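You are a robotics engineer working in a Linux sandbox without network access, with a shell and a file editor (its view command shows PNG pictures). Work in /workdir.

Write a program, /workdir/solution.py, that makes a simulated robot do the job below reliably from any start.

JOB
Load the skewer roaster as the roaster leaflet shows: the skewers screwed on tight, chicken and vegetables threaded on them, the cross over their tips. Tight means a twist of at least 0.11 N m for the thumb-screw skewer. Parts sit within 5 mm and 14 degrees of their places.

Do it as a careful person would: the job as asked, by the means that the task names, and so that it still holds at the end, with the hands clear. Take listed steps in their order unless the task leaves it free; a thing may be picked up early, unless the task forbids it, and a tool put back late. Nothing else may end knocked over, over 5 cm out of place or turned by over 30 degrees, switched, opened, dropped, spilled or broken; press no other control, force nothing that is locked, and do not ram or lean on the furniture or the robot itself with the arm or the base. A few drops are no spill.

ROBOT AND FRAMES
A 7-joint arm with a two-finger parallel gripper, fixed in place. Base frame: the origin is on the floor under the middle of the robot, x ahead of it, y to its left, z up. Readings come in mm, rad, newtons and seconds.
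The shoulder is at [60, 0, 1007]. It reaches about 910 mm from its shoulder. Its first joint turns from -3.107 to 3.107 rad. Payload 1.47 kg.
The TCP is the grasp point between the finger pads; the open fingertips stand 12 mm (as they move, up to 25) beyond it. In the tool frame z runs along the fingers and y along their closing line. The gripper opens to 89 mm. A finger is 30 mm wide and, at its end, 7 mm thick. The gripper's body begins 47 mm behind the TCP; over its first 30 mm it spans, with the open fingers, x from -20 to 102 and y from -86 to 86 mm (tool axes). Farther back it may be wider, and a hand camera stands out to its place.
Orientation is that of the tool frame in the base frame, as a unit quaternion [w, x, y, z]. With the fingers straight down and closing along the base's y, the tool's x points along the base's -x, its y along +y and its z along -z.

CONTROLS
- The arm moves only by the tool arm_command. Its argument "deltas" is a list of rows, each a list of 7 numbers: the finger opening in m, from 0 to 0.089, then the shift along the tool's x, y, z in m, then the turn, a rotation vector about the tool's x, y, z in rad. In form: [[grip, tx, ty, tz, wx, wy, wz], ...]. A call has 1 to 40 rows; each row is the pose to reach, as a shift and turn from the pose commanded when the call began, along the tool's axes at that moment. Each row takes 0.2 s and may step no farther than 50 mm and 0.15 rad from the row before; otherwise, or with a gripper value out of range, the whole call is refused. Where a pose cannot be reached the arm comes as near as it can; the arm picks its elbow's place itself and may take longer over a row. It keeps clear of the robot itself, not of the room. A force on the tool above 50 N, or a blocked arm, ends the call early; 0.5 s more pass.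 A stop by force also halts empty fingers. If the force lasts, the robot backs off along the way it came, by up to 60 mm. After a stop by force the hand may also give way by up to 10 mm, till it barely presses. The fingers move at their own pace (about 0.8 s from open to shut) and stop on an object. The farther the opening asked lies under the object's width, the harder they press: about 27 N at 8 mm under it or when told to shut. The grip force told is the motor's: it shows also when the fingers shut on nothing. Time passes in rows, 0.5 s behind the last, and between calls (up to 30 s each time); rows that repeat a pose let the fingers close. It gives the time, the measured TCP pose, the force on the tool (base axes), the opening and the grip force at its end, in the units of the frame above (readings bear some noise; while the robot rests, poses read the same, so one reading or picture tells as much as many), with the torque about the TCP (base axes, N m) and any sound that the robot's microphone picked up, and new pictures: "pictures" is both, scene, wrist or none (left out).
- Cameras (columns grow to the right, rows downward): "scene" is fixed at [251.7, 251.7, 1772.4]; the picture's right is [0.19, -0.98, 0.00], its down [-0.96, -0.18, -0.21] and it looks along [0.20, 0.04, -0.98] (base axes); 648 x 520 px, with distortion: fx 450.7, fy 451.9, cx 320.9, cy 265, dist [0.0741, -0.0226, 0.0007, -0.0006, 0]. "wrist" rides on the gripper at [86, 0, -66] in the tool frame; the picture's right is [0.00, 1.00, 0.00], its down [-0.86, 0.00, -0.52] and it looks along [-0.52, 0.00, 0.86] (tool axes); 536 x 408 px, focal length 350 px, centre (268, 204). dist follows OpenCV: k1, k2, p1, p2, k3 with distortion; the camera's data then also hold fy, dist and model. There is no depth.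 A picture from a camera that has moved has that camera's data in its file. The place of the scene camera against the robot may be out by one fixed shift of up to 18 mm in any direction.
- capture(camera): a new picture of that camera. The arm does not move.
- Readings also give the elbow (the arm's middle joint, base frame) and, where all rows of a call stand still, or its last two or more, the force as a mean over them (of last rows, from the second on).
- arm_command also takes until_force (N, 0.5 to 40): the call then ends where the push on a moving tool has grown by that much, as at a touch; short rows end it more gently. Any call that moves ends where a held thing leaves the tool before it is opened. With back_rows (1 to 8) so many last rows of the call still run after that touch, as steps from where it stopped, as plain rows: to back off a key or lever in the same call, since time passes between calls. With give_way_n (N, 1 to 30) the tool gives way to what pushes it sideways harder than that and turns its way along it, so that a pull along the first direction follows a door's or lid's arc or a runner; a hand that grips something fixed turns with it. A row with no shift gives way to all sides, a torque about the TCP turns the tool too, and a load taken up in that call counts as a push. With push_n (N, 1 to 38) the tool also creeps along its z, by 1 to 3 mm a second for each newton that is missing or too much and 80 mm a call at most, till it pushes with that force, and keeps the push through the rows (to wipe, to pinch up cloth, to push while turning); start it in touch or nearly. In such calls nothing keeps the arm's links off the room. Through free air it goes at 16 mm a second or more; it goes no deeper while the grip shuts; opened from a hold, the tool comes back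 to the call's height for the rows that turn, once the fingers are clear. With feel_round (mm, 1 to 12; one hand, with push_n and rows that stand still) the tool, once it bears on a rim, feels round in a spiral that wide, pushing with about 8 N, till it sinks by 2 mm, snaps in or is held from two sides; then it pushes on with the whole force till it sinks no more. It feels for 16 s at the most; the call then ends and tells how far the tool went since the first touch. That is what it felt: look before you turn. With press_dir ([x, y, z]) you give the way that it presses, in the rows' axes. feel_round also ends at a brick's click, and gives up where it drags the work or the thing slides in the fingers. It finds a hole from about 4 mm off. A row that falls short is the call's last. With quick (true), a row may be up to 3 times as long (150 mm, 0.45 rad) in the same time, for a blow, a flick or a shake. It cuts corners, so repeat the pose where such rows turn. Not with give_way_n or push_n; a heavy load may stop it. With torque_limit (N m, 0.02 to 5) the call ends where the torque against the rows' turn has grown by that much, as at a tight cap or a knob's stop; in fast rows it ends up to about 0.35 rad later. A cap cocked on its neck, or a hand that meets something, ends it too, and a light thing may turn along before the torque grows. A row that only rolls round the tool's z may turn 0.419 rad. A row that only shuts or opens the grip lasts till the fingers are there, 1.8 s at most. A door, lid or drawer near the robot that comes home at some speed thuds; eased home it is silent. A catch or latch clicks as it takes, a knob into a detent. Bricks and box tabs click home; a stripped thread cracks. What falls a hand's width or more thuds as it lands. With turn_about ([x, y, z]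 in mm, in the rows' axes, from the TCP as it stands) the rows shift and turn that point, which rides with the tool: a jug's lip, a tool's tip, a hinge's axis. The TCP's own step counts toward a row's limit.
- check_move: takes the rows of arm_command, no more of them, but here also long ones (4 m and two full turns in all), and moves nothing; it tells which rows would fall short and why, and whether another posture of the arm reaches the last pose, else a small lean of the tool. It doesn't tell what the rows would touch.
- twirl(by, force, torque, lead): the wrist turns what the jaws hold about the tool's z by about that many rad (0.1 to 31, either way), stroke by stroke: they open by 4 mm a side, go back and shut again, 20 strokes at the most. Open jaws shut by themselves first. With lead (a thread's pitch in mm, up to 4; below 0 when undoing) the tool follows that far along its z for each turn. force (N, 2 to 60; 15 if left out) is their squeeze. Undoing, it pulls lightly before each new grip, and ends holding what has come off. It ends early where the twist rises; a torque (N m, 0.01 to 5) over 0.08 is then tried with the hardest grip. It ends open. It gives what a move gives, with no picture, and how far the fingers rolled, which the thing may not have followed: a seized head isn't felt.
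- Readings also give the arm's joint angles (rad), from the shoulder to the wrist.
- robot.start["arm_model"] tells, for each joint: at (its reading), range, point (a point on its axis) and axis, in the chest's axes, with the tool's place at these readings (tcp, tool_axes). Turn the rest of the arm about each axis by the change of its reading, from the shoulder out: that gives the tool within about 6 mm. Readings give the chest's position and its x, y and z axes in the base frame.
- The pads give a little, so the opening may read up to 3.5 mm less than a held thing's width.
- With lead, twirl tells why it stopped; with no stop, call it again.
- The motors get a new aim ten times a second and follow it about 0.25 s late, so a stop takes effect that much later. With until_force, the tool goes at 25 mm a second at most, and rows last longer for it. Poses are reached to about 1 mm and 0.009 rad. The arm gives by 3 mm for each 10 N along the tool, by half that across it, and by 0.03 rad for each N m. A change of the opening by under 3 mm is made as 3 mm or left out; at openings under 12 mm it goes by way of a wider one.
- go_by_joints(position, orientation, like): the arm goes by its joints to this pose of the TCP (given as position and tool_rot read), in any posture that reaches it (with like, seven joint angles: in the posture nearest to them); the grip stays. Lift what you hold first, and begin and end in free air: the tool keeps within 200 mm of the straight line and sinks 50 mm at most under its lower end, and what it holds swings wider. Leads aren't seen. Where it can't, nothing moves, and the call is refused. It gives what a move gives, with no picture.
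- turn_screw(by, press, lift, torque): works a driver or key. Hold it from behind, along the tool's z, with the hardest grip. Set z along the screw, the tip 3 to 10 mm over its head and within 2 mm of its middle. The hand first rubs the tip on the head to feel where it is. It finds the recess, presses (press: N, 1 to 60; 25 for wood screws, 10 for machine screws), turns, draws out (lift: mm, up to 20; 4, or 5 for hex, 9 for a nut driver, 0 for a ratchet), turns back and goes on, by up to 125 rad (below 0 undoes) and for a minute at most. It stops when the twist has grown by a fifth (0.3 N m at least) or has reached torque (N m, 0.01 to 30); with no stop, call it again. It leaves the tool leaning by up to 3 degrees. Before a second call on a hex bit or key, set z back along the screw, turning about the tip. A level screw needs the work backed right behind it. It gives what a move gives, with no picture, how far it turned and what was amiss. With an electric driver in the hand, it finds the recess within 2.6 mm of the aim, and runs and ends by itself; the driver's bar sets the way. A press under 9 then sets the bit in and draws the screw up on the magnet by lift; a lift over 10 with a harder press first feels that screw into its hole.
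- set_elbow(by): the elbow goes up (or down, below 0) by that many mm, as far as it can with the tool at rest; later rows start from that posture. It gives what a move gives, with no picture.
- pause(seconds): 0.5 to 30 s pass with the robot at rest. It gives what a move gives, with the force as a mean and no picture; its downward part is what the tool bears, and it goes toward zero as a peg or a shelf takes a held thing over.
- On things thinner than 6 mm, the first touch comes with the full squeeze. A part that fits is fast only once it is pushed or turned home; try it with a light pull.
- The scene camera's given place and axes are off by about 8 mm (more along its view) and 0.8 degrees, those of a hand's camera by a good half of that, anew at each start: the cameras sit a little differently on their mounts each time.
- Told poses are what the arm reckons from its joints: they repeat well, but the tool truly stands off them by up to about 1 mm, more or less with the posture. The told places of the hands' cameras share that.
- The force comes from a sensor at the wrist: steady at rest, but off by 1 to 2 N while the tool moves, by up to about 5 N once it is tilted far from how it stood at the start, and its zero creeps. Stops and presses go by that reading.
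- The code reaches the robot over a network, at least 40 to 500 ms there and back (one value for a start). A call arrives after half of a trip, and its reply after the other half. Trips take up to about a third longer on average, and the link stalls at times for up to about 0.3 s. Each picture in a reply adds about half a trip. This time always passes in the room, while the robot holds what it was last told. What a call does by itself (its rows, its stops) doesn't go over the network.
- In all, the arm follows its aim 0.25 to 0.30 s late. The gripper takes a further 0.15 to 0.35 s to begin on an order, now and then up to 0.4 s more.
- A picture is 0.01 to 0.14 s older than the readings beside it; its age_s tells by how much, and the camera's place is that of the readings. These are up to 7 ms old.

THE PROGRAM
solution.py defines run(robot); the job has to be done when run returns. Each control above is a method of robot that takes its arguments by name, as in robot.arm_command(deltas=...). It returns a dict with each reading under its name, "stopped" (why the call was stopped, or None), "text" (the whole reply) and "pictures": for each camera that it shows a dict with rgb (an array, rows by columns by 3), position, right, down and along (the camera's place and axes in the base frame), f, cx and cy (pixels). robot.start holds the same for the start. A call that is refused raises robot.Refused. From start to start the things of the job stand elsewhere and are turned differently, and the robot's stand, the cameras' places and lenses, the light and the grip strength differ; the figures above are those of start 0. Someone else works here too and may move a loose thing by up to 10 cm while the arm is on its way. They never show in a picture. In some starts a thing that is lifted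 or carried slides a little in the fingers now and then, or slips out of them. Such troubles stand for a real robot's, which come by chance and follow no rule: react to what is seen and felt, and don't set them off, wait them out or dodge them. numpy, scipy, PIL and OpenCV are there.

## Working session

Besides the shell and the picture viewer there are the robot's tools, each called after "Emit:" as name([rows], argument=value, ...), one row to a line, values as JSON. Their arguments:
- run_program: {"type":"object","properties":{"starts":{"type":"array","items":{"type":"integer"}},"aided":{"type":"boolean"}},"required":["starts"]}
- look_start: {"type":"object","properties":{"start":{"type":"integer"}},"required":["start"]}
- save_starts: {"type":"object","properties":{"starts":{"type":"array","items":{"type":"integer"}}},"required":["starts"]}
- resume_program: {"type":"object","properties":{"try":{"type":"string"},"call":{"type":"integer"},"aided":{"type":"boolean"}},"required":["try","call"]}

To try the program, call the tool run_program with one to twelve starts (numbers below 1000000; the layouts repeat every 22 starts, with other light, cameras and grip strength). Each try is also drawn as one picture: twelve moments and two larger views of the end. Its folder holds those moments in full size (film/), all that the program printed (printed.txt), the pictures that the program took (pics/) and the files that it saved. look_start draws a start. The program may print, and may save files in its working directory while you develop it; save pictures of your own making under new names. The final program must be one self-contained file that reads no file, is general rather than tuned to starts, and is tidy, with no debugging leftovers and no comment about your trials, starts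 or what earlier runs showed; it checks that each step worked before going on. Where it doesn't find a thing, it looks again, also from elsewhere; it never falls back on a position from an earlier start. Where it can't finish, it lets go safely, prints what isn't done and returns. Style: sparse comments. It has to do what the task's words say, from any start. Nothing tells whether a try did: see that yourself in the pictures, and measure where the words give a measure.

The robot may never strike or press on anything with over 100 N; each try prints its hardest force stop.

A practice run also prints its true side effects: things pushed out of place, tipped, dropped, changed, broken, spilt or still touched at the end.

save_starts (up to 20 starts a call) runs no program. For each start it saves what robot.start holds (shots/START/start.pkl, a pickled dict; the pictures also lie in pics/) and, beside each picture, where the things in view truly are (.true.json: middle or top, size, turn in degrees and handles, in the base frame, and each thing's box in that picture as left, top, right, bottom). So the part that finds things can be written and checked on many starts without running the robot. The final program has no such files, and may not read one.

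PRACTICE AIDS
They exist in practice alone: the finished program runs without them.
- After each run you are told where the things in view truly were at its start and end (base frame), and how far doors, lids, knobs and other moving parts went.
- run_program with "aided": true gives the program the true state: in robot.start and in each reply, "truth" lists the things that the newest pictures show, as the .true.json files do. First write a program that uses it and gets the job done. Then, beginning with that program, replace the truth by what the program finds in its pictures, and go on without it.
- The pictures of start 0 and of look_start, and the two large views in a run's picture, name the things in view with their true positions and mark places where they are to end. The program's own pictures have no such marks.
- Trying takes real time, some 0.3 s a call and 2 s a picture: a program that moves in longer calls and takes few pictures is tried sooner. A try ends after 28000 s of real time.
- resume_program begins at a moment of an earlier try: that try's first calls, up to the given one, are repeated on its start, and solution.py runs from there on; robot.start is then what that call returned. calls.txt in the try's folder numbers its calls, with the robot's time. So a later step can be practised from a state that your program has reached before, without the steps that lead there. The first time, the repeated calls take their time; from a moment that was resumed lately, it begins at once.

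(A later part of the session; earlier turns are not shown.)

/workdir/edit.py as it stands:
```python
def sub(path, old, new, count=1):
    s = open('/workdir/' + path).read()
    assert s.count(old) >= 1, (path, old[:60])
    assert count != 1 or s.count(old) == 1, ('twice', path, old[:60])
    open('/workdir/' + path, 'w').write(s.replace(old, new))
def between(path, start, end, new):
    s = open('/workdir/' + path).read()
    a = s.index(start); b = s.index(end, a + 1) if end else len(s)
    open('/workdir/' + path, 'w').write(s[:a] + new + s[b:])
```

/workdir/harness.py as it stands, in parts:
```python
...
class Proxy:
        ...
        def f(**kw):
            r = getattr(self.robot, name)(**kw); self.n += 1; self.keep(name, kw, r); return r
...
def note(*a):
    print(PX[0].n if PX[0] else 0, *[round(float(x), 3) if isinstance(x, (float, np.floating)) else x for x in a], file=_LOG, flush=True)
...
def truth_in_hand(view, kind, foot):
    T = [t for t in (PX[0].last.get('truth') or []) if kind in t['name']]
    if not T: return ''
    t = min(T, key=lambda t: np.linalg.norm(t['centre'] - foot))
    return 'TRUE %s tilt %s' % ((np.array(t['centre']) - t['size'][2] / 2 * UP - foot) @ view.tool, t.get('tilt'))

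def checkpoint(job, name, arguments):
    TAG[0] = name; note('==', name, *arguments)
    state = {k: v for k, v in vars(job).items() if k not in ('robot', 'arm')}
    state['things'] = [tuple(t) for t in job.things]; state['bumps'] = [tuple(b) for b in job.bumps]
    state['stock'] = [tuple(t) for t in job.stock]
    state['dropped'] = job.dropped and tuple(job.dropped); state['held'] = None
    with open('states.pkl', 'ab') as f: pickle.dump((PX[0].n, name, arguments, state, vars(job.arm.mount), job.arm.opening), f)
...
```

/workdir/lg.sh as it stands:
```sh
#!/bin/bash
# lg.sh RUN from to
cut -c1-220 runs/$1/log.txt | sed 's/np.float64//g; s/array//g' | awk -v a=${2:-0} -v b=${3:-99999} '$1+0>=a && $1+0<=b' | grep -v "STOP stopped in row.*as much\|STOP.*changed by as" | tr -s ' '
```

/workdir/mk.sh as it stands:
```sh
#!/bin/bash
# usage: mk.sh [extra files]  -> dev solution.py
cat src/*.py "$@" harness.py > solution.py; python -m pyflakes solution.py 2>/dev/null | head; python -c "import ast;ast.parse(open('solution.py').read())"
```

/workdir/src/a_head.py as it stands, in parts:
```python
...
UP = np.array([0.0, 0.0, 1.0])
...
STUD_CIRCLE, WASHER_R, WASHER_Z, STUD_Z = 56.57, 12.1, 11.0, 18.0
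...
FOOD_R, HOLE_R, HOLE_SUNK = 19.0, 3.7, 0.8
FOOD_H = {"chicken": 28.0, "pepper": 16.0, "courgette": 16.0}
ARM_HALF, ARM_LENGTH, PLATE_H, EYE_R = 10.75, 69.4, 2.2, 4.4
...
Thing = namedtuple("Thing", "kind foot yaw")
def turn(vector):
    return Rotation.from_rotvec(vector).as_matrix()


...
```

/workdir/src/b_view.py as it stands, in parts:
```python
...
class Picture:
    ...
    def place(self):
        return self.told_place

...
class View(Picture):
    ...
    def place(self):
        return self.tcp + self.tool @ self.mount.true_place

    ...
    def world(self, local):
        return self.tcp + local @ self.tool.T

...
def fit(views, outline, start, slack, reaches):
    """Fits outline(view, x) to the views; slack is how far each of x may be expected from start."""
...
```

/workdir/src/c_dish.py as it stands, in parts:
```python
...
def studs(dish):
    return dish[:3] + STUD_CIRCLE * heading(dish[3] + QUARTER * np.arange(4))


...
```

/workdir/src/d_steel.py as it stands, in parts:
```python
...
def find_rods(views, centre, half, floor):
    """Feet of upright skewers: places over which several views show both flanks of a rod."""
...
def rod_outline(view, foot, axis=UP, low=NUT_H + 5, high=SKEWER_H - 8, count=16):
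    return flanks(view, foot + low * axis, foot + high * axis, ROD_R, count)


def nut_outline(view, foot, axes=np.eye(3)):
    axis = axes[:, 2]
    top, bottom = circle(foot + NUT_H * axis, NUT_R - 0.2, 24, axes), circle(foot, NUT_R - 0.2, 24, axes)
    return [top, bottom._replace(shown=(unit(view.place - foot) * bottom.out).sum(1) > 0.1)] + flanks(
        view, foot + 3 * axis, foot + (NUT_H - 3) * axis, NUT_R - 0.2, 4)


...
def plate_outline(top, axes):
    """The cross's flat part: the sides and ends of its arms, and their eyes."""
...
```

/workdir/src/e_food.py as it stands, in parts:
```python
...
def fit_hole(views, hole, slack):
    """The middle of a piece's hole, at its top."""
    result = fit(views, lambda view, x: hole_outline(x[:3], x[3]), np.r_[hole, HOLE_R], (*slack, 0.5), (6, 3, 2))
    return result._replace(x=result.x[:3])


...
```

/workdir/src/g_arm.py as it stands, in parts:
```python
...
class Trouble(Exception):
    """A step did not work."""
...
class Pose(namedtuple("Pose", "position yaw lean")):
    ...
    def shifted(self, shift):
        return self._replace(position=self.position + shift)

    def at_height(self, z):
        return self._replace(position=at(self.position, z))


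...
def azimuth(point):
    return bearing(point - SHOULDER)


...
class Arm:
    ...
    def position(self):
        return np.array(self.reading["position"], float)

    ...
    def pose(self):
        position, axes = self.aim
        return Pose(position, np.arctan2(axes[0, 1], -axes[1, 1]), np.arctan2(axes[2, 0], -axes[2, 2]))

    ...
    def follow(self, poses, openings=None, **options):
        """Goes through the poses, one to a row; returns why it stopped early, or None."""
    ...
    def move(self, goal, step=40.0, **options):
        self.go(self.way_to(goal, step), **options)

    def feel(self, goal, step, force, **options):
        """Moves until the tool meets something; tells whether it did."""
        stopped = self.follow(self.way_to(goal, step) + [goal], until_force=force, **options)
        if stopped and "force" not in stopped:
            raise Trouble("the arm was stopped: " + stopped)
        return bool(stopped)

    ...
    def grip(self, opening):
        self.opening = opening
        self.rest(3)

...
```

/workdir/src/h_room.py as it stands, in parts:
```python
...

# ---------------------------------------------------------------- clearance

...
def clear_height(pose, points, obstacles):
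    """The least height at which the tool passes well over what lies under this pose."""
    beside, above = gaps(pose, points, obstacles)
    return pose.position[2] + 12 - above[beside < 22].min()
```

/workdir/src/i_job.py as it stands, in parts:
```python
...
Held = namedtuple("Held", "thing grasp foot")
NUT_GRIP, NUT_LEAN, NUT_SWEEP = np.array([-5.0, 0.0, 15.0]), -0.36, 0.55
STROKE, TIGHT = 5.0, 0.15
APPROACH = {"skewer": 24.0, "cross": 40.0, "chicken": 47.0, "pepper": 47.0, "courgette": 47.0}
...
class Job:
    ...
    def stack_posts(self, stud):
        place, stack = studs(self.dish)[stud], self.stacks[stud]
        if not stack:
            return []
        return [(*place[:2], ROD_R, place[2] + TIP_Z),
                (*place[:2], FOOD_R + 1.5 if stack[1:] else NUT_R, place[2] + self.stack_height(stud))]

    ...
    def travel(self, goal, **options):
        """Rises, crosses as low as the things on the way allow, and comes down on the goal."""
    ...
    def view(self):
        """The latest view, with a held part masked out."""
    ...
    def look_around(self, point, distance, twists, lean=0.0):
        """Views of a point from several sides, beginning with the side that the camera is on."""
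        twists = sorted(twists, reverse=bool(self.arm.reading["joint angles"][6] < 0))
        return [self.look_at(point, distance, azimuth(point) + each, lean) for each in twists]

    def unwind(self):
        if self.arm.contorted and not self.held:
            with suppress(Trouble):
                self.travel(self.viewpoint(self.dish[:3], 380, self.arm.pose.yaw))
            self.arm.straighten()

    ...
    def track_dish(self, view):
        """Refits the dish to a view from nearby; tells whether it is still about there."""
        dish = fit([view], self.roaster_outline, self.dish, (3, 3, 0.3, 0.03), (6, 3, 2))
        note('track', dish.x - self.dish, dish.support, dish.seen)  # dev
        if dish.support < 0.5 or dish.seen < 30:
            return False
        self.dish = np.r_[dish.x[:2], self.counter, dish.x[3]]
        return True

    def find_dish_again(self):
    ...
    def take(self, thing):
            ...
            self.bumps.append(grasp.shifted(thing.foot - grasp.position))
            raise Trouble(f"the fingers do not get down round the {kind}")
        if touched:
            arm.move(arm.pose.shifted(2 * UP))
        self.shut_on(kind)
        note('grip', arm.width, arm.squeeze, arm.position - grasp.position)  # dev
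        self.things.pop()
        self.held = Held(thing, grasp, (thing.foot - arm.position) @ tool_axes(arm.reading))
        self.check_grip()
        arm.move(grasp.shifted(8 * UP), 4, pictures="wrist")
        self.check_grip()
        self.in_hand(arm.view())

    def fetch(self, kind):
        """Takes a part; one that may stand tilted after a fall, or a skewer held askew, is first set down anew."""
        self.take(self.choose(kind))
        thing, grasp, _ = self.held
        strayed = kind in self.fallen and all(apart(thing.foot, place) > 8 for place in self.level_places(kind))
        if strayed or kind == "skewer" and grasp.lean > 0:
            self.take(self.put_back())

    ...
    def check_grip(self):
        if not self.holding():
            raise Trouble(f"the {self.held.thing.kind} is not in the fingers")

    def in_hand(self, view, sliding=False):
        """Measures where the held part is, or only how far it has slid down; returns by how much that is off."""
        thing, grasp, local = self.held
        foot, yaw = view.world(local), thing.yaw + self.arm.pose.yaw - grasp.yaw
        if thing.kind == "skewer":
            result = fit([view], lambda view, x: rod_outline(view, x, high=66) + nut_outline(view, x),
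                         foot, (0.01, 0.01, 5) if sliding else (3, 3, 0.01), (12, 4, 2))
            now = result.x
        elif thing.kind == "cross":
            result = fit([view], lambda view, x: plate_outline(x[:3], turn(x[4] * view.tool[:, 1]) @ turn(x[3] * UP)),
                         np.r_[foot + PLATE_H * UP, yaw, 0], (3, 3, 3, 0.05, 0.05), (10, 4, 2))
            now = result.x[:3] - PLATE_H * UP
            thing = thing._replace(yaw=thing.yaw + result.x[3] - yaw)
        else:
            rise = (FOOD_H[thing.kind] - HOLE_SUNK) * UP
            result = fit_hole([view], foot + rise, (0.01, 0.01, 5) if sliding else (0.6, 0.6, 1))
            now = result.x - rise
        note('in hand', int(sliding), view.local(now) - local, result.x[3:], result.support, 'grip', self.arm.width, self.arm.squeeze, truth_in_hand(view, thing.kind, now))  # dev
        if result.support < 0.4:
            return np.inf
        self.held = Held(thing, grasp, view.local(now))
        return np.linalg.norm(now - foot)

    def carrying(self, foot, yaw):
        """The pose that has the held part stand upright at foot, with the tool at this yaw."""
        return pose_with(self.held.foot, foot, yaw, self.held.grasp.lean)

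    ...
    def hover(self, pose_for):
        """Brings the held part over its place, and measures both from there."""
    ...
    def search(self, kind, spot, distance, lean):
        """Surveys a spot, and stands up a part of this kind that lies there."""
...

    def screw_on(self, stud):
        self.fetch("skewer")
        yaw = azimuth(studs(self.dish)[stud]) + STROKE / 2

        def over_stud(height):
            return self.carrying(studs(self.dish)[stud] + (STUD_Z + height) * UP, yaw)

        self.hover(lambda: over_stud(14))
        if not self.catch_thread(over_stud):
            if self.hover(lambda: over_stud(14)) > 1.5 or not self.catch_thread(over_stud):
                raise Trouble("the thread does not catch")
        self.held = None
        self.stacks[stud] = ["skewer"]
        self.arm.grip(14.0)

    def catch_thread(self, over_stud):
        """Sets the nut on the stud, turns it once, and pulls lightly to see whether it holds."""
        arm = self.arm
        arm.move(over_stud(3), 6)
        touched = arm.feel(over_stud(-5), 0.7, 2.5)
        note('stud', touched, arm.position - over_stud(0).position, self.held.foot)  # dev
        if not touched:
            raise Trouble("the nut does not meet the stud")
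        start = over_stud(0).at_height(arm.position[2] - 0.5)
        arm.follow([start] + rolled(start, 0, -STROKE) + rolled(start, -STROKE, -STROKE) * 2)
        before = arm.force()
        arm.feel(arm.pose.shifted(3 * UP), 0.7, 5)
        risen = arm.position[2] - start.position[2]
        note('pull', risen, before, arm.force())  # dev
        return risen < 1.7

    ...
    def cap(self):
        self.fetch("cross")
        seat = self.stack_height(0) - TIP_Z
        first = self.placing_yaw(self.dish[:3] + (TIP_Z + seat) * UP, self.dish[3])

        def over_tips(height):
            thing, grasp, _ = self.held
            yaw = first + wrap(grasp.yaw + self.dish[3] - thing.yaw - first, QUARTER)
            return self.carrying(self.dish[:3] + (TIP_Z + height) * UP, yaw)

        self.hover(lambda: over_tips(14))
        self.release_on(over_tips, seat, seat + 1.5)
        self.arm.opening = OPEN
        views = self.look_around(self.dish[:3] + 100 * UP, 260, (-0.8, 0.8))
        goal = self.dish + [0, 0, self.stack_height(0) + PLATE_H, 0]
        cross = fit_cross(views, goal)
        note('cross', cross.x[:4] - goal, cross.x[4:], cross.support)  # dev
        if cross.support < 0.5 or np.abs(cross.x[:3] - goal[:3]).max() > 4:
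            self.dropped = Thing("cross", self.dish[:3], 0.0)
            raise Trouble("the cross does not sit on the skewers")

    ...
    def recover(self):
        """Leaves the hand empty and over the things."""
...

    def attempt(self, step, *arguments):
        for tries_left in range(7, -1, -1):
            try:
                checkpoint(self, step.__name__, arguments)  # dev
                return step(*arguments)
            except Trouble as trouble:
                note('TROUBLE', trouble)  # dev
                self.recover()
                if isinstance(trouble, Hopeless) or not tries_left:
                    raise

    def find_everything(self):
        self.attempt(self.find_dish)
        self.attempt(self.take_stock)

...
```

```bash
cd /workdir && python - <<'E'
from edit import *
J='src/i_job.py'
between(J,'    def in_hand(','    def carrying(','''    def in_hand(self, view, sliding=False):
        """Measures where the held part is, or only how far it has slid down; returns by how much that is off."""
        thing, grasp, local = self.held
        foot, yaw = view.world(local), thing.yaw + self.arm.pose.yaw - grasp.yaw
        fits = [fit_held(view, Thing(thing.kind, foot - drop * UP, yaw), sliding) for drop in (0, 7, 14)[:1 + 2 * sliding]]
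        support, now = max(fits, key=lambda each: each[0] - np.linalg.norm(each[1].foot - foot) / 100)
        note('in hand', int(sliding), view.local(now.foot) - local, np.array([f[0] for f in fits]), 'grip', self.arm.width, self.arm.squeeze, truth_in_hand(view, thing.kind, now.foot))  # dev
        if support < 0.4:
            return np.inf
        self.held = Held(thing._replace(yaw=thing.yaw + now.yaw - yaw), grasp, view.local(now.foot))
        return np.linalg.norm(now.foot - foot)

''')
sub('src/h_room.py','''# ---------------------------------------------------------------- clearance''','''def fit_held(view, thing, sliding):
    """Fits a part in the fingers, mainly sideways or only downward; returns the support and the part."""
    downward = (0.01, 0.01, 5)
    if thing.kind == "cross":
        result = fit([view], lambda view, x: plate_outline(x[:3], turn(x[4] * view.tool[:, 1]) @ turn(x[3] * UP)),
                     np.r_[thing.foot + PLATE_H * UP, thing.yaw, 0], (3, 3, 3, 0.05, 0.05), (10, 4, 2))
        return result.support, Thing("cross", result.x[:3] - PLATE_H * UP, result.x[3])
    if thing.kind == "skewer":
        result = fit([view], lambda view, x: rod_outline(view, x, high=66) + nut_outline(view, x),
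                     thing.foot, downward if sliding else (3, 3, 0.01), (12, 4, 2))
        return result.support, thing._replace(foot=result.x)
    rise = (FOOD_H[thing.kind] - HOLE_SUNK) * UP
    result = fit_hole([view], thing.foot + rise, downward if sliding else (0.6, 0.6, 1))
    return result.support, thing._replace(foot=result.x - rise)


# ---------------------------------------------------------------- clearance''')
sub('src/h_room.py','return pose.position[2] + 12 - above','return pose.position[2] + 18 - above')
sub(J,'''        self.check_grip()
        arm.move(grasp.shifted(8 * UP), 4, pictures="wrist")
        self.check_grip()
        self.in_hand(arm.view())
''','''        self.check_grip()
        self.in_hand(arm.view())
        arm.move(grasp.shifted(8 * UP), 4)
        self.check_grip()
''')
sub(J,'''        if not stack:
            return []
''','''        if not stack:
            return [(*place[:2], WASHER_R, place[2] + STUD_Z)]
''')
sub(J,'''        if dish.support < 0.5 or dish.seen < 30:''','''        if dish.support < 0.5 or dish.seen < 30 or np.abs(studs(dish.x) - studs(self.dish)).max() > 3:''')
between(J,'    def screw_on(','    def catch_thread(','''    def screw_on(self, stud):
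        yaw = azimuth(studs(self.dish)[stud]) + STROKE / 2

        def over_stud(height):
            return self.carrying(studs(self.dish)[stud] + (STUD_Z + height) * UP, yaw)

        if not (self.dropped and self.shows_rod(stud)):
            self.fetch("skewer")
            self.hover(lambda: over_stud(20))
            if not self.catch_thread(over_stud):
                if self.hover(lambda: over_stud(20)) > 1.5 or not self.catch_thread(over_stud):
                    raise Trouble("the thread does not catch")
            self.arm.grip(14.0)
        self.held = self.dropped = None
        self.stacks[stud] = ["skewer"]

    def shows_rod(self, stud):
        foot = studs(self.dish)[stud] + STUD_Z * UP
        views = self.look_around(foot + 40 * UP, 300, (-1.0, 0, 1.0))
        return any(score > 0.7 for _, score in find_rods(views, foot, 3, foot[2]))

''')
sub(J,'''        arm.move(over_stud(3), 6)
        touched = arm.feel(over_stud(-5), 0.7, 2.5)
''','''        arm.move(over_stud(12), 6)
        touched = arm.feel(over_stud(3), 2, 4) or arm.feel(over_stud(-5), 0.7, 2.5)
''')
between(J,'    def attempt(','    def find_everything(','''    def attempt(self, step, *arguments):
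        for failures in range(TRIES):
            try:
                checkpoint(self, step.__name__, arguments)  # dev
                if failures and self.dish is not None:
                    self.find_dish_again()
                return step(*arguments)
            except Trouble as trouble:
                note('TROUBLE', trouble)  # dev
                self.recover()
                if isinstance(trouble, Hopeless) or failures == TRIES - 1:
                    raise

''')
sub(J,'STROKE, TIGHT = 5.0, 0.15','STROKE, TIGHT, TRIES = 5.0, 0.15, 8')
sub(J,'self.hover(lambda: over_tips(14))','self.hover(lambda: over_tips(20))')
E
./mk.sh; grep -n "def find_dish_again" -A14 src/i_job.py
```

```text
161:    def find_dish_again(self):
162-        self.travel(self.arm.pose.at_height(self.counter + 260))
163-        views = self.look_around(self.dish[:3], 400, (-0.7, 0.7), 0.2)
164-        place, _ = find_rim(views[-1], self.counter, self.dish, 150)
165-        slack = (10, 10, 0.3, 0.2)
166-        x = fit(views, rim_outline, np.r_[place[:2], self.dish[2:]], slack, (10, 4)).x
167-        fits = [fit(views, self.roaster_outline, x + [0, 0, 0, yaw], slack, (6, 3, 2)) for yaw in np.arange(-0.75, 0.8, 0.125)]
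168-        dish = max(fits, key=lambda each: each.support)
169-        note('dish again', dish.x - self.dish, dish.support)  # dev
170-        if dish.support < 0.6:
171-            raise Trouble("the dish is lost")
172-        self.dish = np.r_[dish.x[:2], self.counter, dish.x[3]]
173-
174-    def register(self, views, centre, half, kind=None):
175-        """Adds the loose things that the views show to the known ones; returns them."""
```

```bash
cd /workdir && python - <<'E'
from edit import *
sub('src/i_job.py','''        self.travel(self.arm.pose.at_height(self.counter + 260))
''','''        with suppress(Trouble):
            self.travel(self.arm.pose.at_height(self.counter + 260))
''')
E
grep -H "TROUBLE" runs/01[5-9]*/log.txt runs/023*/log.txt | grep -v "023_start68\|023_start70" | sed 's/runs.//; s/.log.txt//; s/TROUBLE//' | cut -c1-90
```

```text
015_start0:208  the thread did not catch
015_start0:244  the thread did not catch
015_start0:281  the thread did not catch
015_start0:616  the thread did not catch
015_start0:830  the chicken has moved
015_start0:842  the chicken is not where it was
016_start18:97  the thread does not catch
016_start2:328  the arm was stopped: stopped in row 1: the held thing left the tool; the c
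016_start8:216  the arm was stopped: stopped in row 8: the held thing left the tool; the c
016_start8:241  no skewer was found within reach
016_start8:280  no skewer was found within reach
016_start8:313  no skewer was found within reach
016_start8:358  no skewer was found within reach
016_start8:390  no skewer was found within reach
017_start2:108  a move was refused: row 1 steps farther than a row can; nothing moved
017_start2:121  the arm was stopped: stopped in row 2: the force on the tool passed its li
017_start2:130  the skewer is not where it was
017_start2:150  the arm was stopped: stopped in row 27: the force on the tool passed its l
017_start2:159  the skewer is not where it was
017_start2:193  no skewer was found within reach
017_start42:171  a move was refused: row 1 steps farther than a row can; nothing moved
017_start42:183  the arm was stopped: stopped in row 9: the force on the tool passed its l
017_start42:197  the arm was stopped: stopped in row 26: the force on the tool passed its 
017_start42:211  the arm was stopped: stopped in row 26: the force on the tool passed its 
017_start42:226  the arm was stopped: stopped in row 26: the force on the tool passed its 
017_start42:240  the arm was stopped: stopped in row 27: the force on the tool passed its 
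017_start42:249  the skewer is not where it was
017_start42:260  the arm was stopped: stopped in row 26: the force on the tool passed its 
017_start43:374  the courgette does not go over the tip
017_start45:339  the fingers met something over the pepper
017_start45:345  the fingers met something over the pepper
017_start45:351  the fingers met something over the pepper
017_start45:357  the fingers met something over the pepper
017_start45:471  the fingers met something over the chicken
017_start45:477  the fingers met something over the chicken
017_start45:483  the fingers met something over the chicken
017_start45:489  the fingers met something over the chicken
017_start45:495  the fingers met something over the chicken
017_start45:501  the fingers met something over the chicken
017_start45:507  the fingers met something over the chicken
017_start45:513  the fingers met something over the chicken
017_start48:367  the chicken has moved
017_start49:39  the dish was not found
017_start49:73  the nut does not meet the stud
017_start49:90  the nut does not meet the stud
017_start49:106  the nut does not meet the stud
017_start49:122  the nut does not meet the stud
017_start49:137  the nut does not meet the stud
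017_start49:152  the nut does not meet the stud
017_start49:168  the nut does not meet the stud
017_start49:183  the nut does not meet the stud
017_start50:271  the fingers met something over the chicken
017_start50:277  the fingers met something over the chicken
017_start50:283  the fingers met something over the chicken
017_start50:289  the fingers met something over the chicken
017_start50:297  the fingers met something over the chicken
017_start50:303  the fingers met something over the chicken
017_start50:310  the fingers met something over the chicken
017_start50:316  the fingers met something over the chicken
017_start51:590  the cross does not go over the tip
017_start51:626  the cross does not go over the tip
017_start51:664  the cross does not go over the tip
017_start51:702  the cross does not go over the tip
017_start51:741  the cross does not go over the tip
017_start51:779  the cross does not go over the tip
017_start51:814  the cross does not go over the tip
017_start51:851  the cross does not go over the tip
017_start53:425  the chicken has shifted in the fingers
017_start53:479  no chicken was found within reach
017_start54:324  the chicken does not go over the tip
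017_start54:364  the chicken does not go over the tip
017_start54:403  the chicken does not go over the tip
017_start54:503  the courgette does not go over the tip
017_start54:632  no chicken was found within reach
019_start42:444  the arm was stopped: stopped in row 8: the held thing left the tool; the 
019_start42:478  no chicken was found within reach
019_start50:376  no pepper was found within reach
019_start51:434  the arm was stopped: stopped in row 5: the held thing left the tool; the 
019_start53:419  no chicken was found within reach
019_start55:303  the chicken is not in the fingers
019_start59:401  the chicken has moved
023_start42:432  the arm was stopped: stopped in row 7: the held thing left the tool; the 
023_start42:445  the arm was stopped: stopped in row 6: the held thing left the tool; the 
023_start42:515  the arm was stopped: stopped in row 7: the held thing left the tool; the 
023_start50:294  the chicken is not in the fingers
023_start53:298  the pepper has moved
023_start54:347  the pepper is not where it was
023_start69:277  the chicken has moved
023_start69:408  the arm was stopped: stopped in row 12: the held thing left the tool; the
023_start71:390  the chicken has moved
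```

```bash
cd /workdir && ./lg.sh 023_start42 420 530 | grep -v "redo\|refine\|track" | cut -c1-140; for r in runs/023*; do echo $r $(grep tighten $r/log.txt | grep zero | awk '{for(i=1;i<=NF;i++) if($i=="zero") printf "%s/%s ", $(i-1), $NF}') $(grep " cross \[" $r/log.txt | cut -c1-70) $(tail -1 $r/log.txt | cut -d' ' -f6-); done
```

```text
422 down [0.33 0.63 0.48] lowest -4.0 twist 0.16
425 == thread 1 chicken
428 take [ 81.62 455.56 743.5 ] twist 0.563 lean 0.0 room 58.42 ERR [-0.38 -0.44 -0.5 ] -2
430 grip 36.8 5.9 [-0.02 -0.36 -0.42]
431 in hand 0 [ 0. -0.18 -0.02] [] 1.0 grip 36.8 6.2 TRUE [-0.46 0.16 -0.12] tilt 0
432 STOP stopped in row 7: the held thing left the tool; the commanded pose is 
432 TROUBLE the arm was stopped: stopped in row 7: the held thing left the tool; the commanded pose is now the measured one
434 == thread 1 chicken
437 survey [198.8 449. 739.32] ['ch', 'ch', 'ch']
440 take [120.25 452.95 743.88] twist 0.633 lean 0.0 room 59.379 ERR [-0.75 -0.05 -0.12] -3
442 grip 36.8 5.7 [ 0.05 0.05 -0.2 ]
444 in hand 0 [ 0.1 -0.03 0.3 ] [] 1.0 grip 36.8 6.1 TRUE [ 0.02 0.37 -0.45] tilt 1
445 STOP stopped in row 6: the held thing left the tool; the commanded pose is 
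445 TROUBLE the arm was stopped: stopped in row 6: the held thing left the tool; the commanded pose is now the measured one
447 == thread 1 chicken
450 survey [204.8 482. 739.32] ['ch', 'ch']
453 take [136.15 461.77 743.42] twist 0.442 lean 0.0 room 58.557 ERR [-0.85 -0.23 -0.58] -3
455 grip 36.8 5.7 [ 0.15 0.23 -0.34]
456 in hand 0 [0.07 0.19 0.19] [] 1.0 grip 36.8 6.2 TRUE [ 0.5 0.31 -0.26] tilt 0
466 take [265.79 492.08 743.72] twist -0.044 lean 0.0 room 50.625 ERR [-0.21 0.08 -0.28] -1
468 grip 36.8 5.5 [-0.59 -0.68 1.16]
469 in hand 0 [ 0.08 -0.05 0.21] [] 0.75 grip 36.8 5.5 TRUE [ 0.36 0.42 -0.48] tilt 0
471 in hand 1 [-0. 0. 0.21] [] 0.6 grip 36.8 5.1 TRUE [ 0.09 0.33 -0.51] tilt 0
475 down [ 0.54 0.26 -0.23] lowest -4.0 twist -0.049
478 == thread 2 chicken
482 take [298.13 644.82 739.17] twist 0.904 lean 0.0 room 53.902 ERR [-0.87 -0.18 -0.83] -4
484 grip 36.8 5.5 [ 0.27 -0.42 -0.09]
485 in hand 0 [-0.06 0.06 -0.23] [] 1.0 grip 36.8 6.3 TRUE [-0.36 0.14 -0.88] tilt 0
487 in hand 1 [-0. 0. 0.38] [] 1.0 grip 36.5 4.7 TRUE [ 0.39 0.48 -0.61] tilt 0
491 down [ 0.41 -0.04 -0.1 ] lowest -4.0 twist -0.085
494 == thread 3 chicken
497 take [110.17 598.95 739.62] twist 0.38 lean 0.0 room 207.159 ERR [-0.83 -0.05 -0.38] 0
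499 grip 36.8 6.1 [ 0.43 0.05 -0.34]
500 in hand 0 [0.08 0.36 0.21] [] 1.0 grip 36.8 6.0 TRUE [-0.24 0.98 -0.15] tilt 0
501 in hand 1 [ 0. -0. -0.01] [] 0.8 grip 36.8 6.3 TRUE [-0.53 0.54 -0.08] tilt 0
505 down [ 0.17 -0.32 0.21] lowest -4.0 twist 0.157
508 == cap
511 take [614.61 156.77 743.23] twist 0.043 lean 0.0 room 54.897 ERR [-0.39 -0.23 -0.77] -45
513 grip 24.9 27.9 [0.19 0.83 0.68]
514 in hand 0 [ 0.95 -0.78 0. ] [ 0.05 -0.01] 0.774 grip 24.9 27.5 TRUE [0.42 0.15 0.08] tilt 0
515 STOP stopped in row 7: the held thing left the tool; the commanded pose is 
515 TROUBLE the arm was stopped: stopped in row 7: the held thing left the tool; the commanded pose is now the measured one
517 == cap
520 survey [540.9 227.1 739.32] ['cr']
523 take [579.65 195.17 747. ] twist -0.107 lean 0.0 room 45.02 ERR [-1.35 1.17 3. ] -45
525 grip 24.9 27.8 [ 0.05 -0.37 0.01]
526 in hand 0 [ 1.51 -0.5 -1.07] [ 0. -0.01] 0.487 grip 24.9 27.3 TRUE [0.15 0.69 1.19] tilt 3
runs/023_start2 0.16]/0.031 0.17]/0.014 0.15]/0.014 [0.16]/0 0.18]/0.004 449 cross [ 0.25 -0.72 0.5 0.01] [-0. 0.] 0.875 1242.7 cpu 56.359
runs/023_start42 0.12]/0.005 [0.3]/0.015 0.15]/0.049 [0.33]/0.023 0.13]/0 [0.28]/0 0.18]/0 548 cross [-1.04 0.56 0.39 -0.01] [-0. 0.] 0.882 1548.8 cpu 73.362
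runs/023_start50 0.17]/0.024 0.15]/0.019 0.18]/0 0.12]/0 [0.2]/0 471 cross [-0.6 0.31 0.42 -0. ] [0. 0.] 0.882 1350.1 cpu 65.146
runs/023_start53 0.18]/0 0.17]/0 0.17]/0.009 0.16]/0.014 419 cross [ 0.16 -0.07 0.38 0.01] [-0.01 0. ] 0.906 1135.0 cpu 51.347
runs/023_start54 0.16]/0 0.24]/0 0.15]/0.007 0.15]/0.02 439 cross [-0.14 1.2 0.85 0. ] [-0. 0.] 0.896 1186.2 cpu 55.461
runs/023_start66 0.12]/0 0.15]/0 0.18]/0.015 0.15]/0.0 0.12]/0.013 [0.15]/0 462 cross [ 1.04 -0.38 1.25 -0.01] [-0.01 0. ] 0.917 1216.2 cpu 54.734
runs/023_start67 0.05]/0 0.31]/0.015 0.22]/0 0.21]/0.003 0.22]/0 465 cross [0.43 0.05 0.41 0. ] [0. 0.01] 0.91 1318.1 cpu 53.01
runs/023_start68 423.0 cpu 54.268
runs/023_start69 0.16]/0.013 0.17]/0.006 0.15]/0.003 0.19]/0 472 cross [ 0.14 -0.08 0.46 -0. ] [-0. 0.] 0.903 1316.2 cpu 60.571
runs/023_start70 0.18]/0 0.23]/0 1011.5 cpu 49.132
runs/023_start71 0.15]/0.03 [0.18]/0.001 0.16]/0 0.15]/0.023 0.18]/0.001 459 cross [-0.65 0.12 0.76 0. ] [-0. 0.] 0.938 1226.1 cpu 57.498
runs/023_start72 0.21]/0.011 0.15]/0 0.19]/0.016 0.16]/0.002 424 cross [-0.46 -0.67 0.57 0. ] [-0. 0.] 0.892 1147.8 cpu 56.956
```

```bash
cd /workdir && cat > exp_inj.py <<'E'


import os, re
def run(robot):
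    job = Job(robot); arm = job.arm
    m = re.search(r'start(\d+)', os.getcwd()); start = int(m.group(1)) if m else -1
    note('START', start, os.getcwd())
    rng = np.random.default_rng(start + 1)
    mode = {73: 'onstud', 74: 'onstud', 75: 'slide', 76: 'dish', 77: 'dish'}.get(start, 'drop')
    hover, take, count = job.hover, job.take, [0]
    def hover2(pose_for):
        count[0] += 1; kind = job.held.thing.kind
        if mode == 'slide':
            job.held = job.held._replace(foot=job.held.foot + rng.uniform(5, 15) * UP @ job.held.grasp.axes); note('FAKE slide')
        if mode == 'dish' and count[0] in (1, 3, 7, 12):
            job.dish = job.dish + ([7, -5, 0, 0.0] if count[0] in (3, 12) else [0, 0, 0, 0.11]); note('FAKE dish')
        if mode == 'drop' and kind == 'skewer' and count[0] in (1, 4) or mode == 'drop' and count[0] in (8, 13):
            def go(poses, **o):
                del arm.go
                k = int(rng.integers(4, max(5, min(13, len(poses) - 2))))
                poses = poses[:k + 2]
                arm.follow(poses, [arm.opening] * (k - 3) + [50.0] * (len(poses) - k + 3)); arm.grip(50.0); note('FAKE drop', kind)
                job.held = job.held._replace(); raise Trouble('fake drop')
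            arm.go = go
        r = hover(pose_for)
        if mode == 'onstud' and count[0] in (1, 4):
            if count[0] == 4: arm.move(arm.pose.shifted(-14 * UP), 5)
            arm.grip(14.0); note('FAKE on stud'); raise Trouble('fake drop')
        return r
    job.hover = hover2
    steps = [job.find_everything, job.fit_skewers, job.thread_chicken, job.thread_vegetables, job.thread_chicken, job.fit_cross]
    try:
        for step in steps[:2 if mode == 'onstud' else 6]: step()
        print('done')
    except Trouble as e: print('stopped', e)
E
./mk.sh exp_inj.py; head -3 runs/023_start2/printed.txt; cp -r src bak/src_024
```

```text
The roaster is loaded.
```

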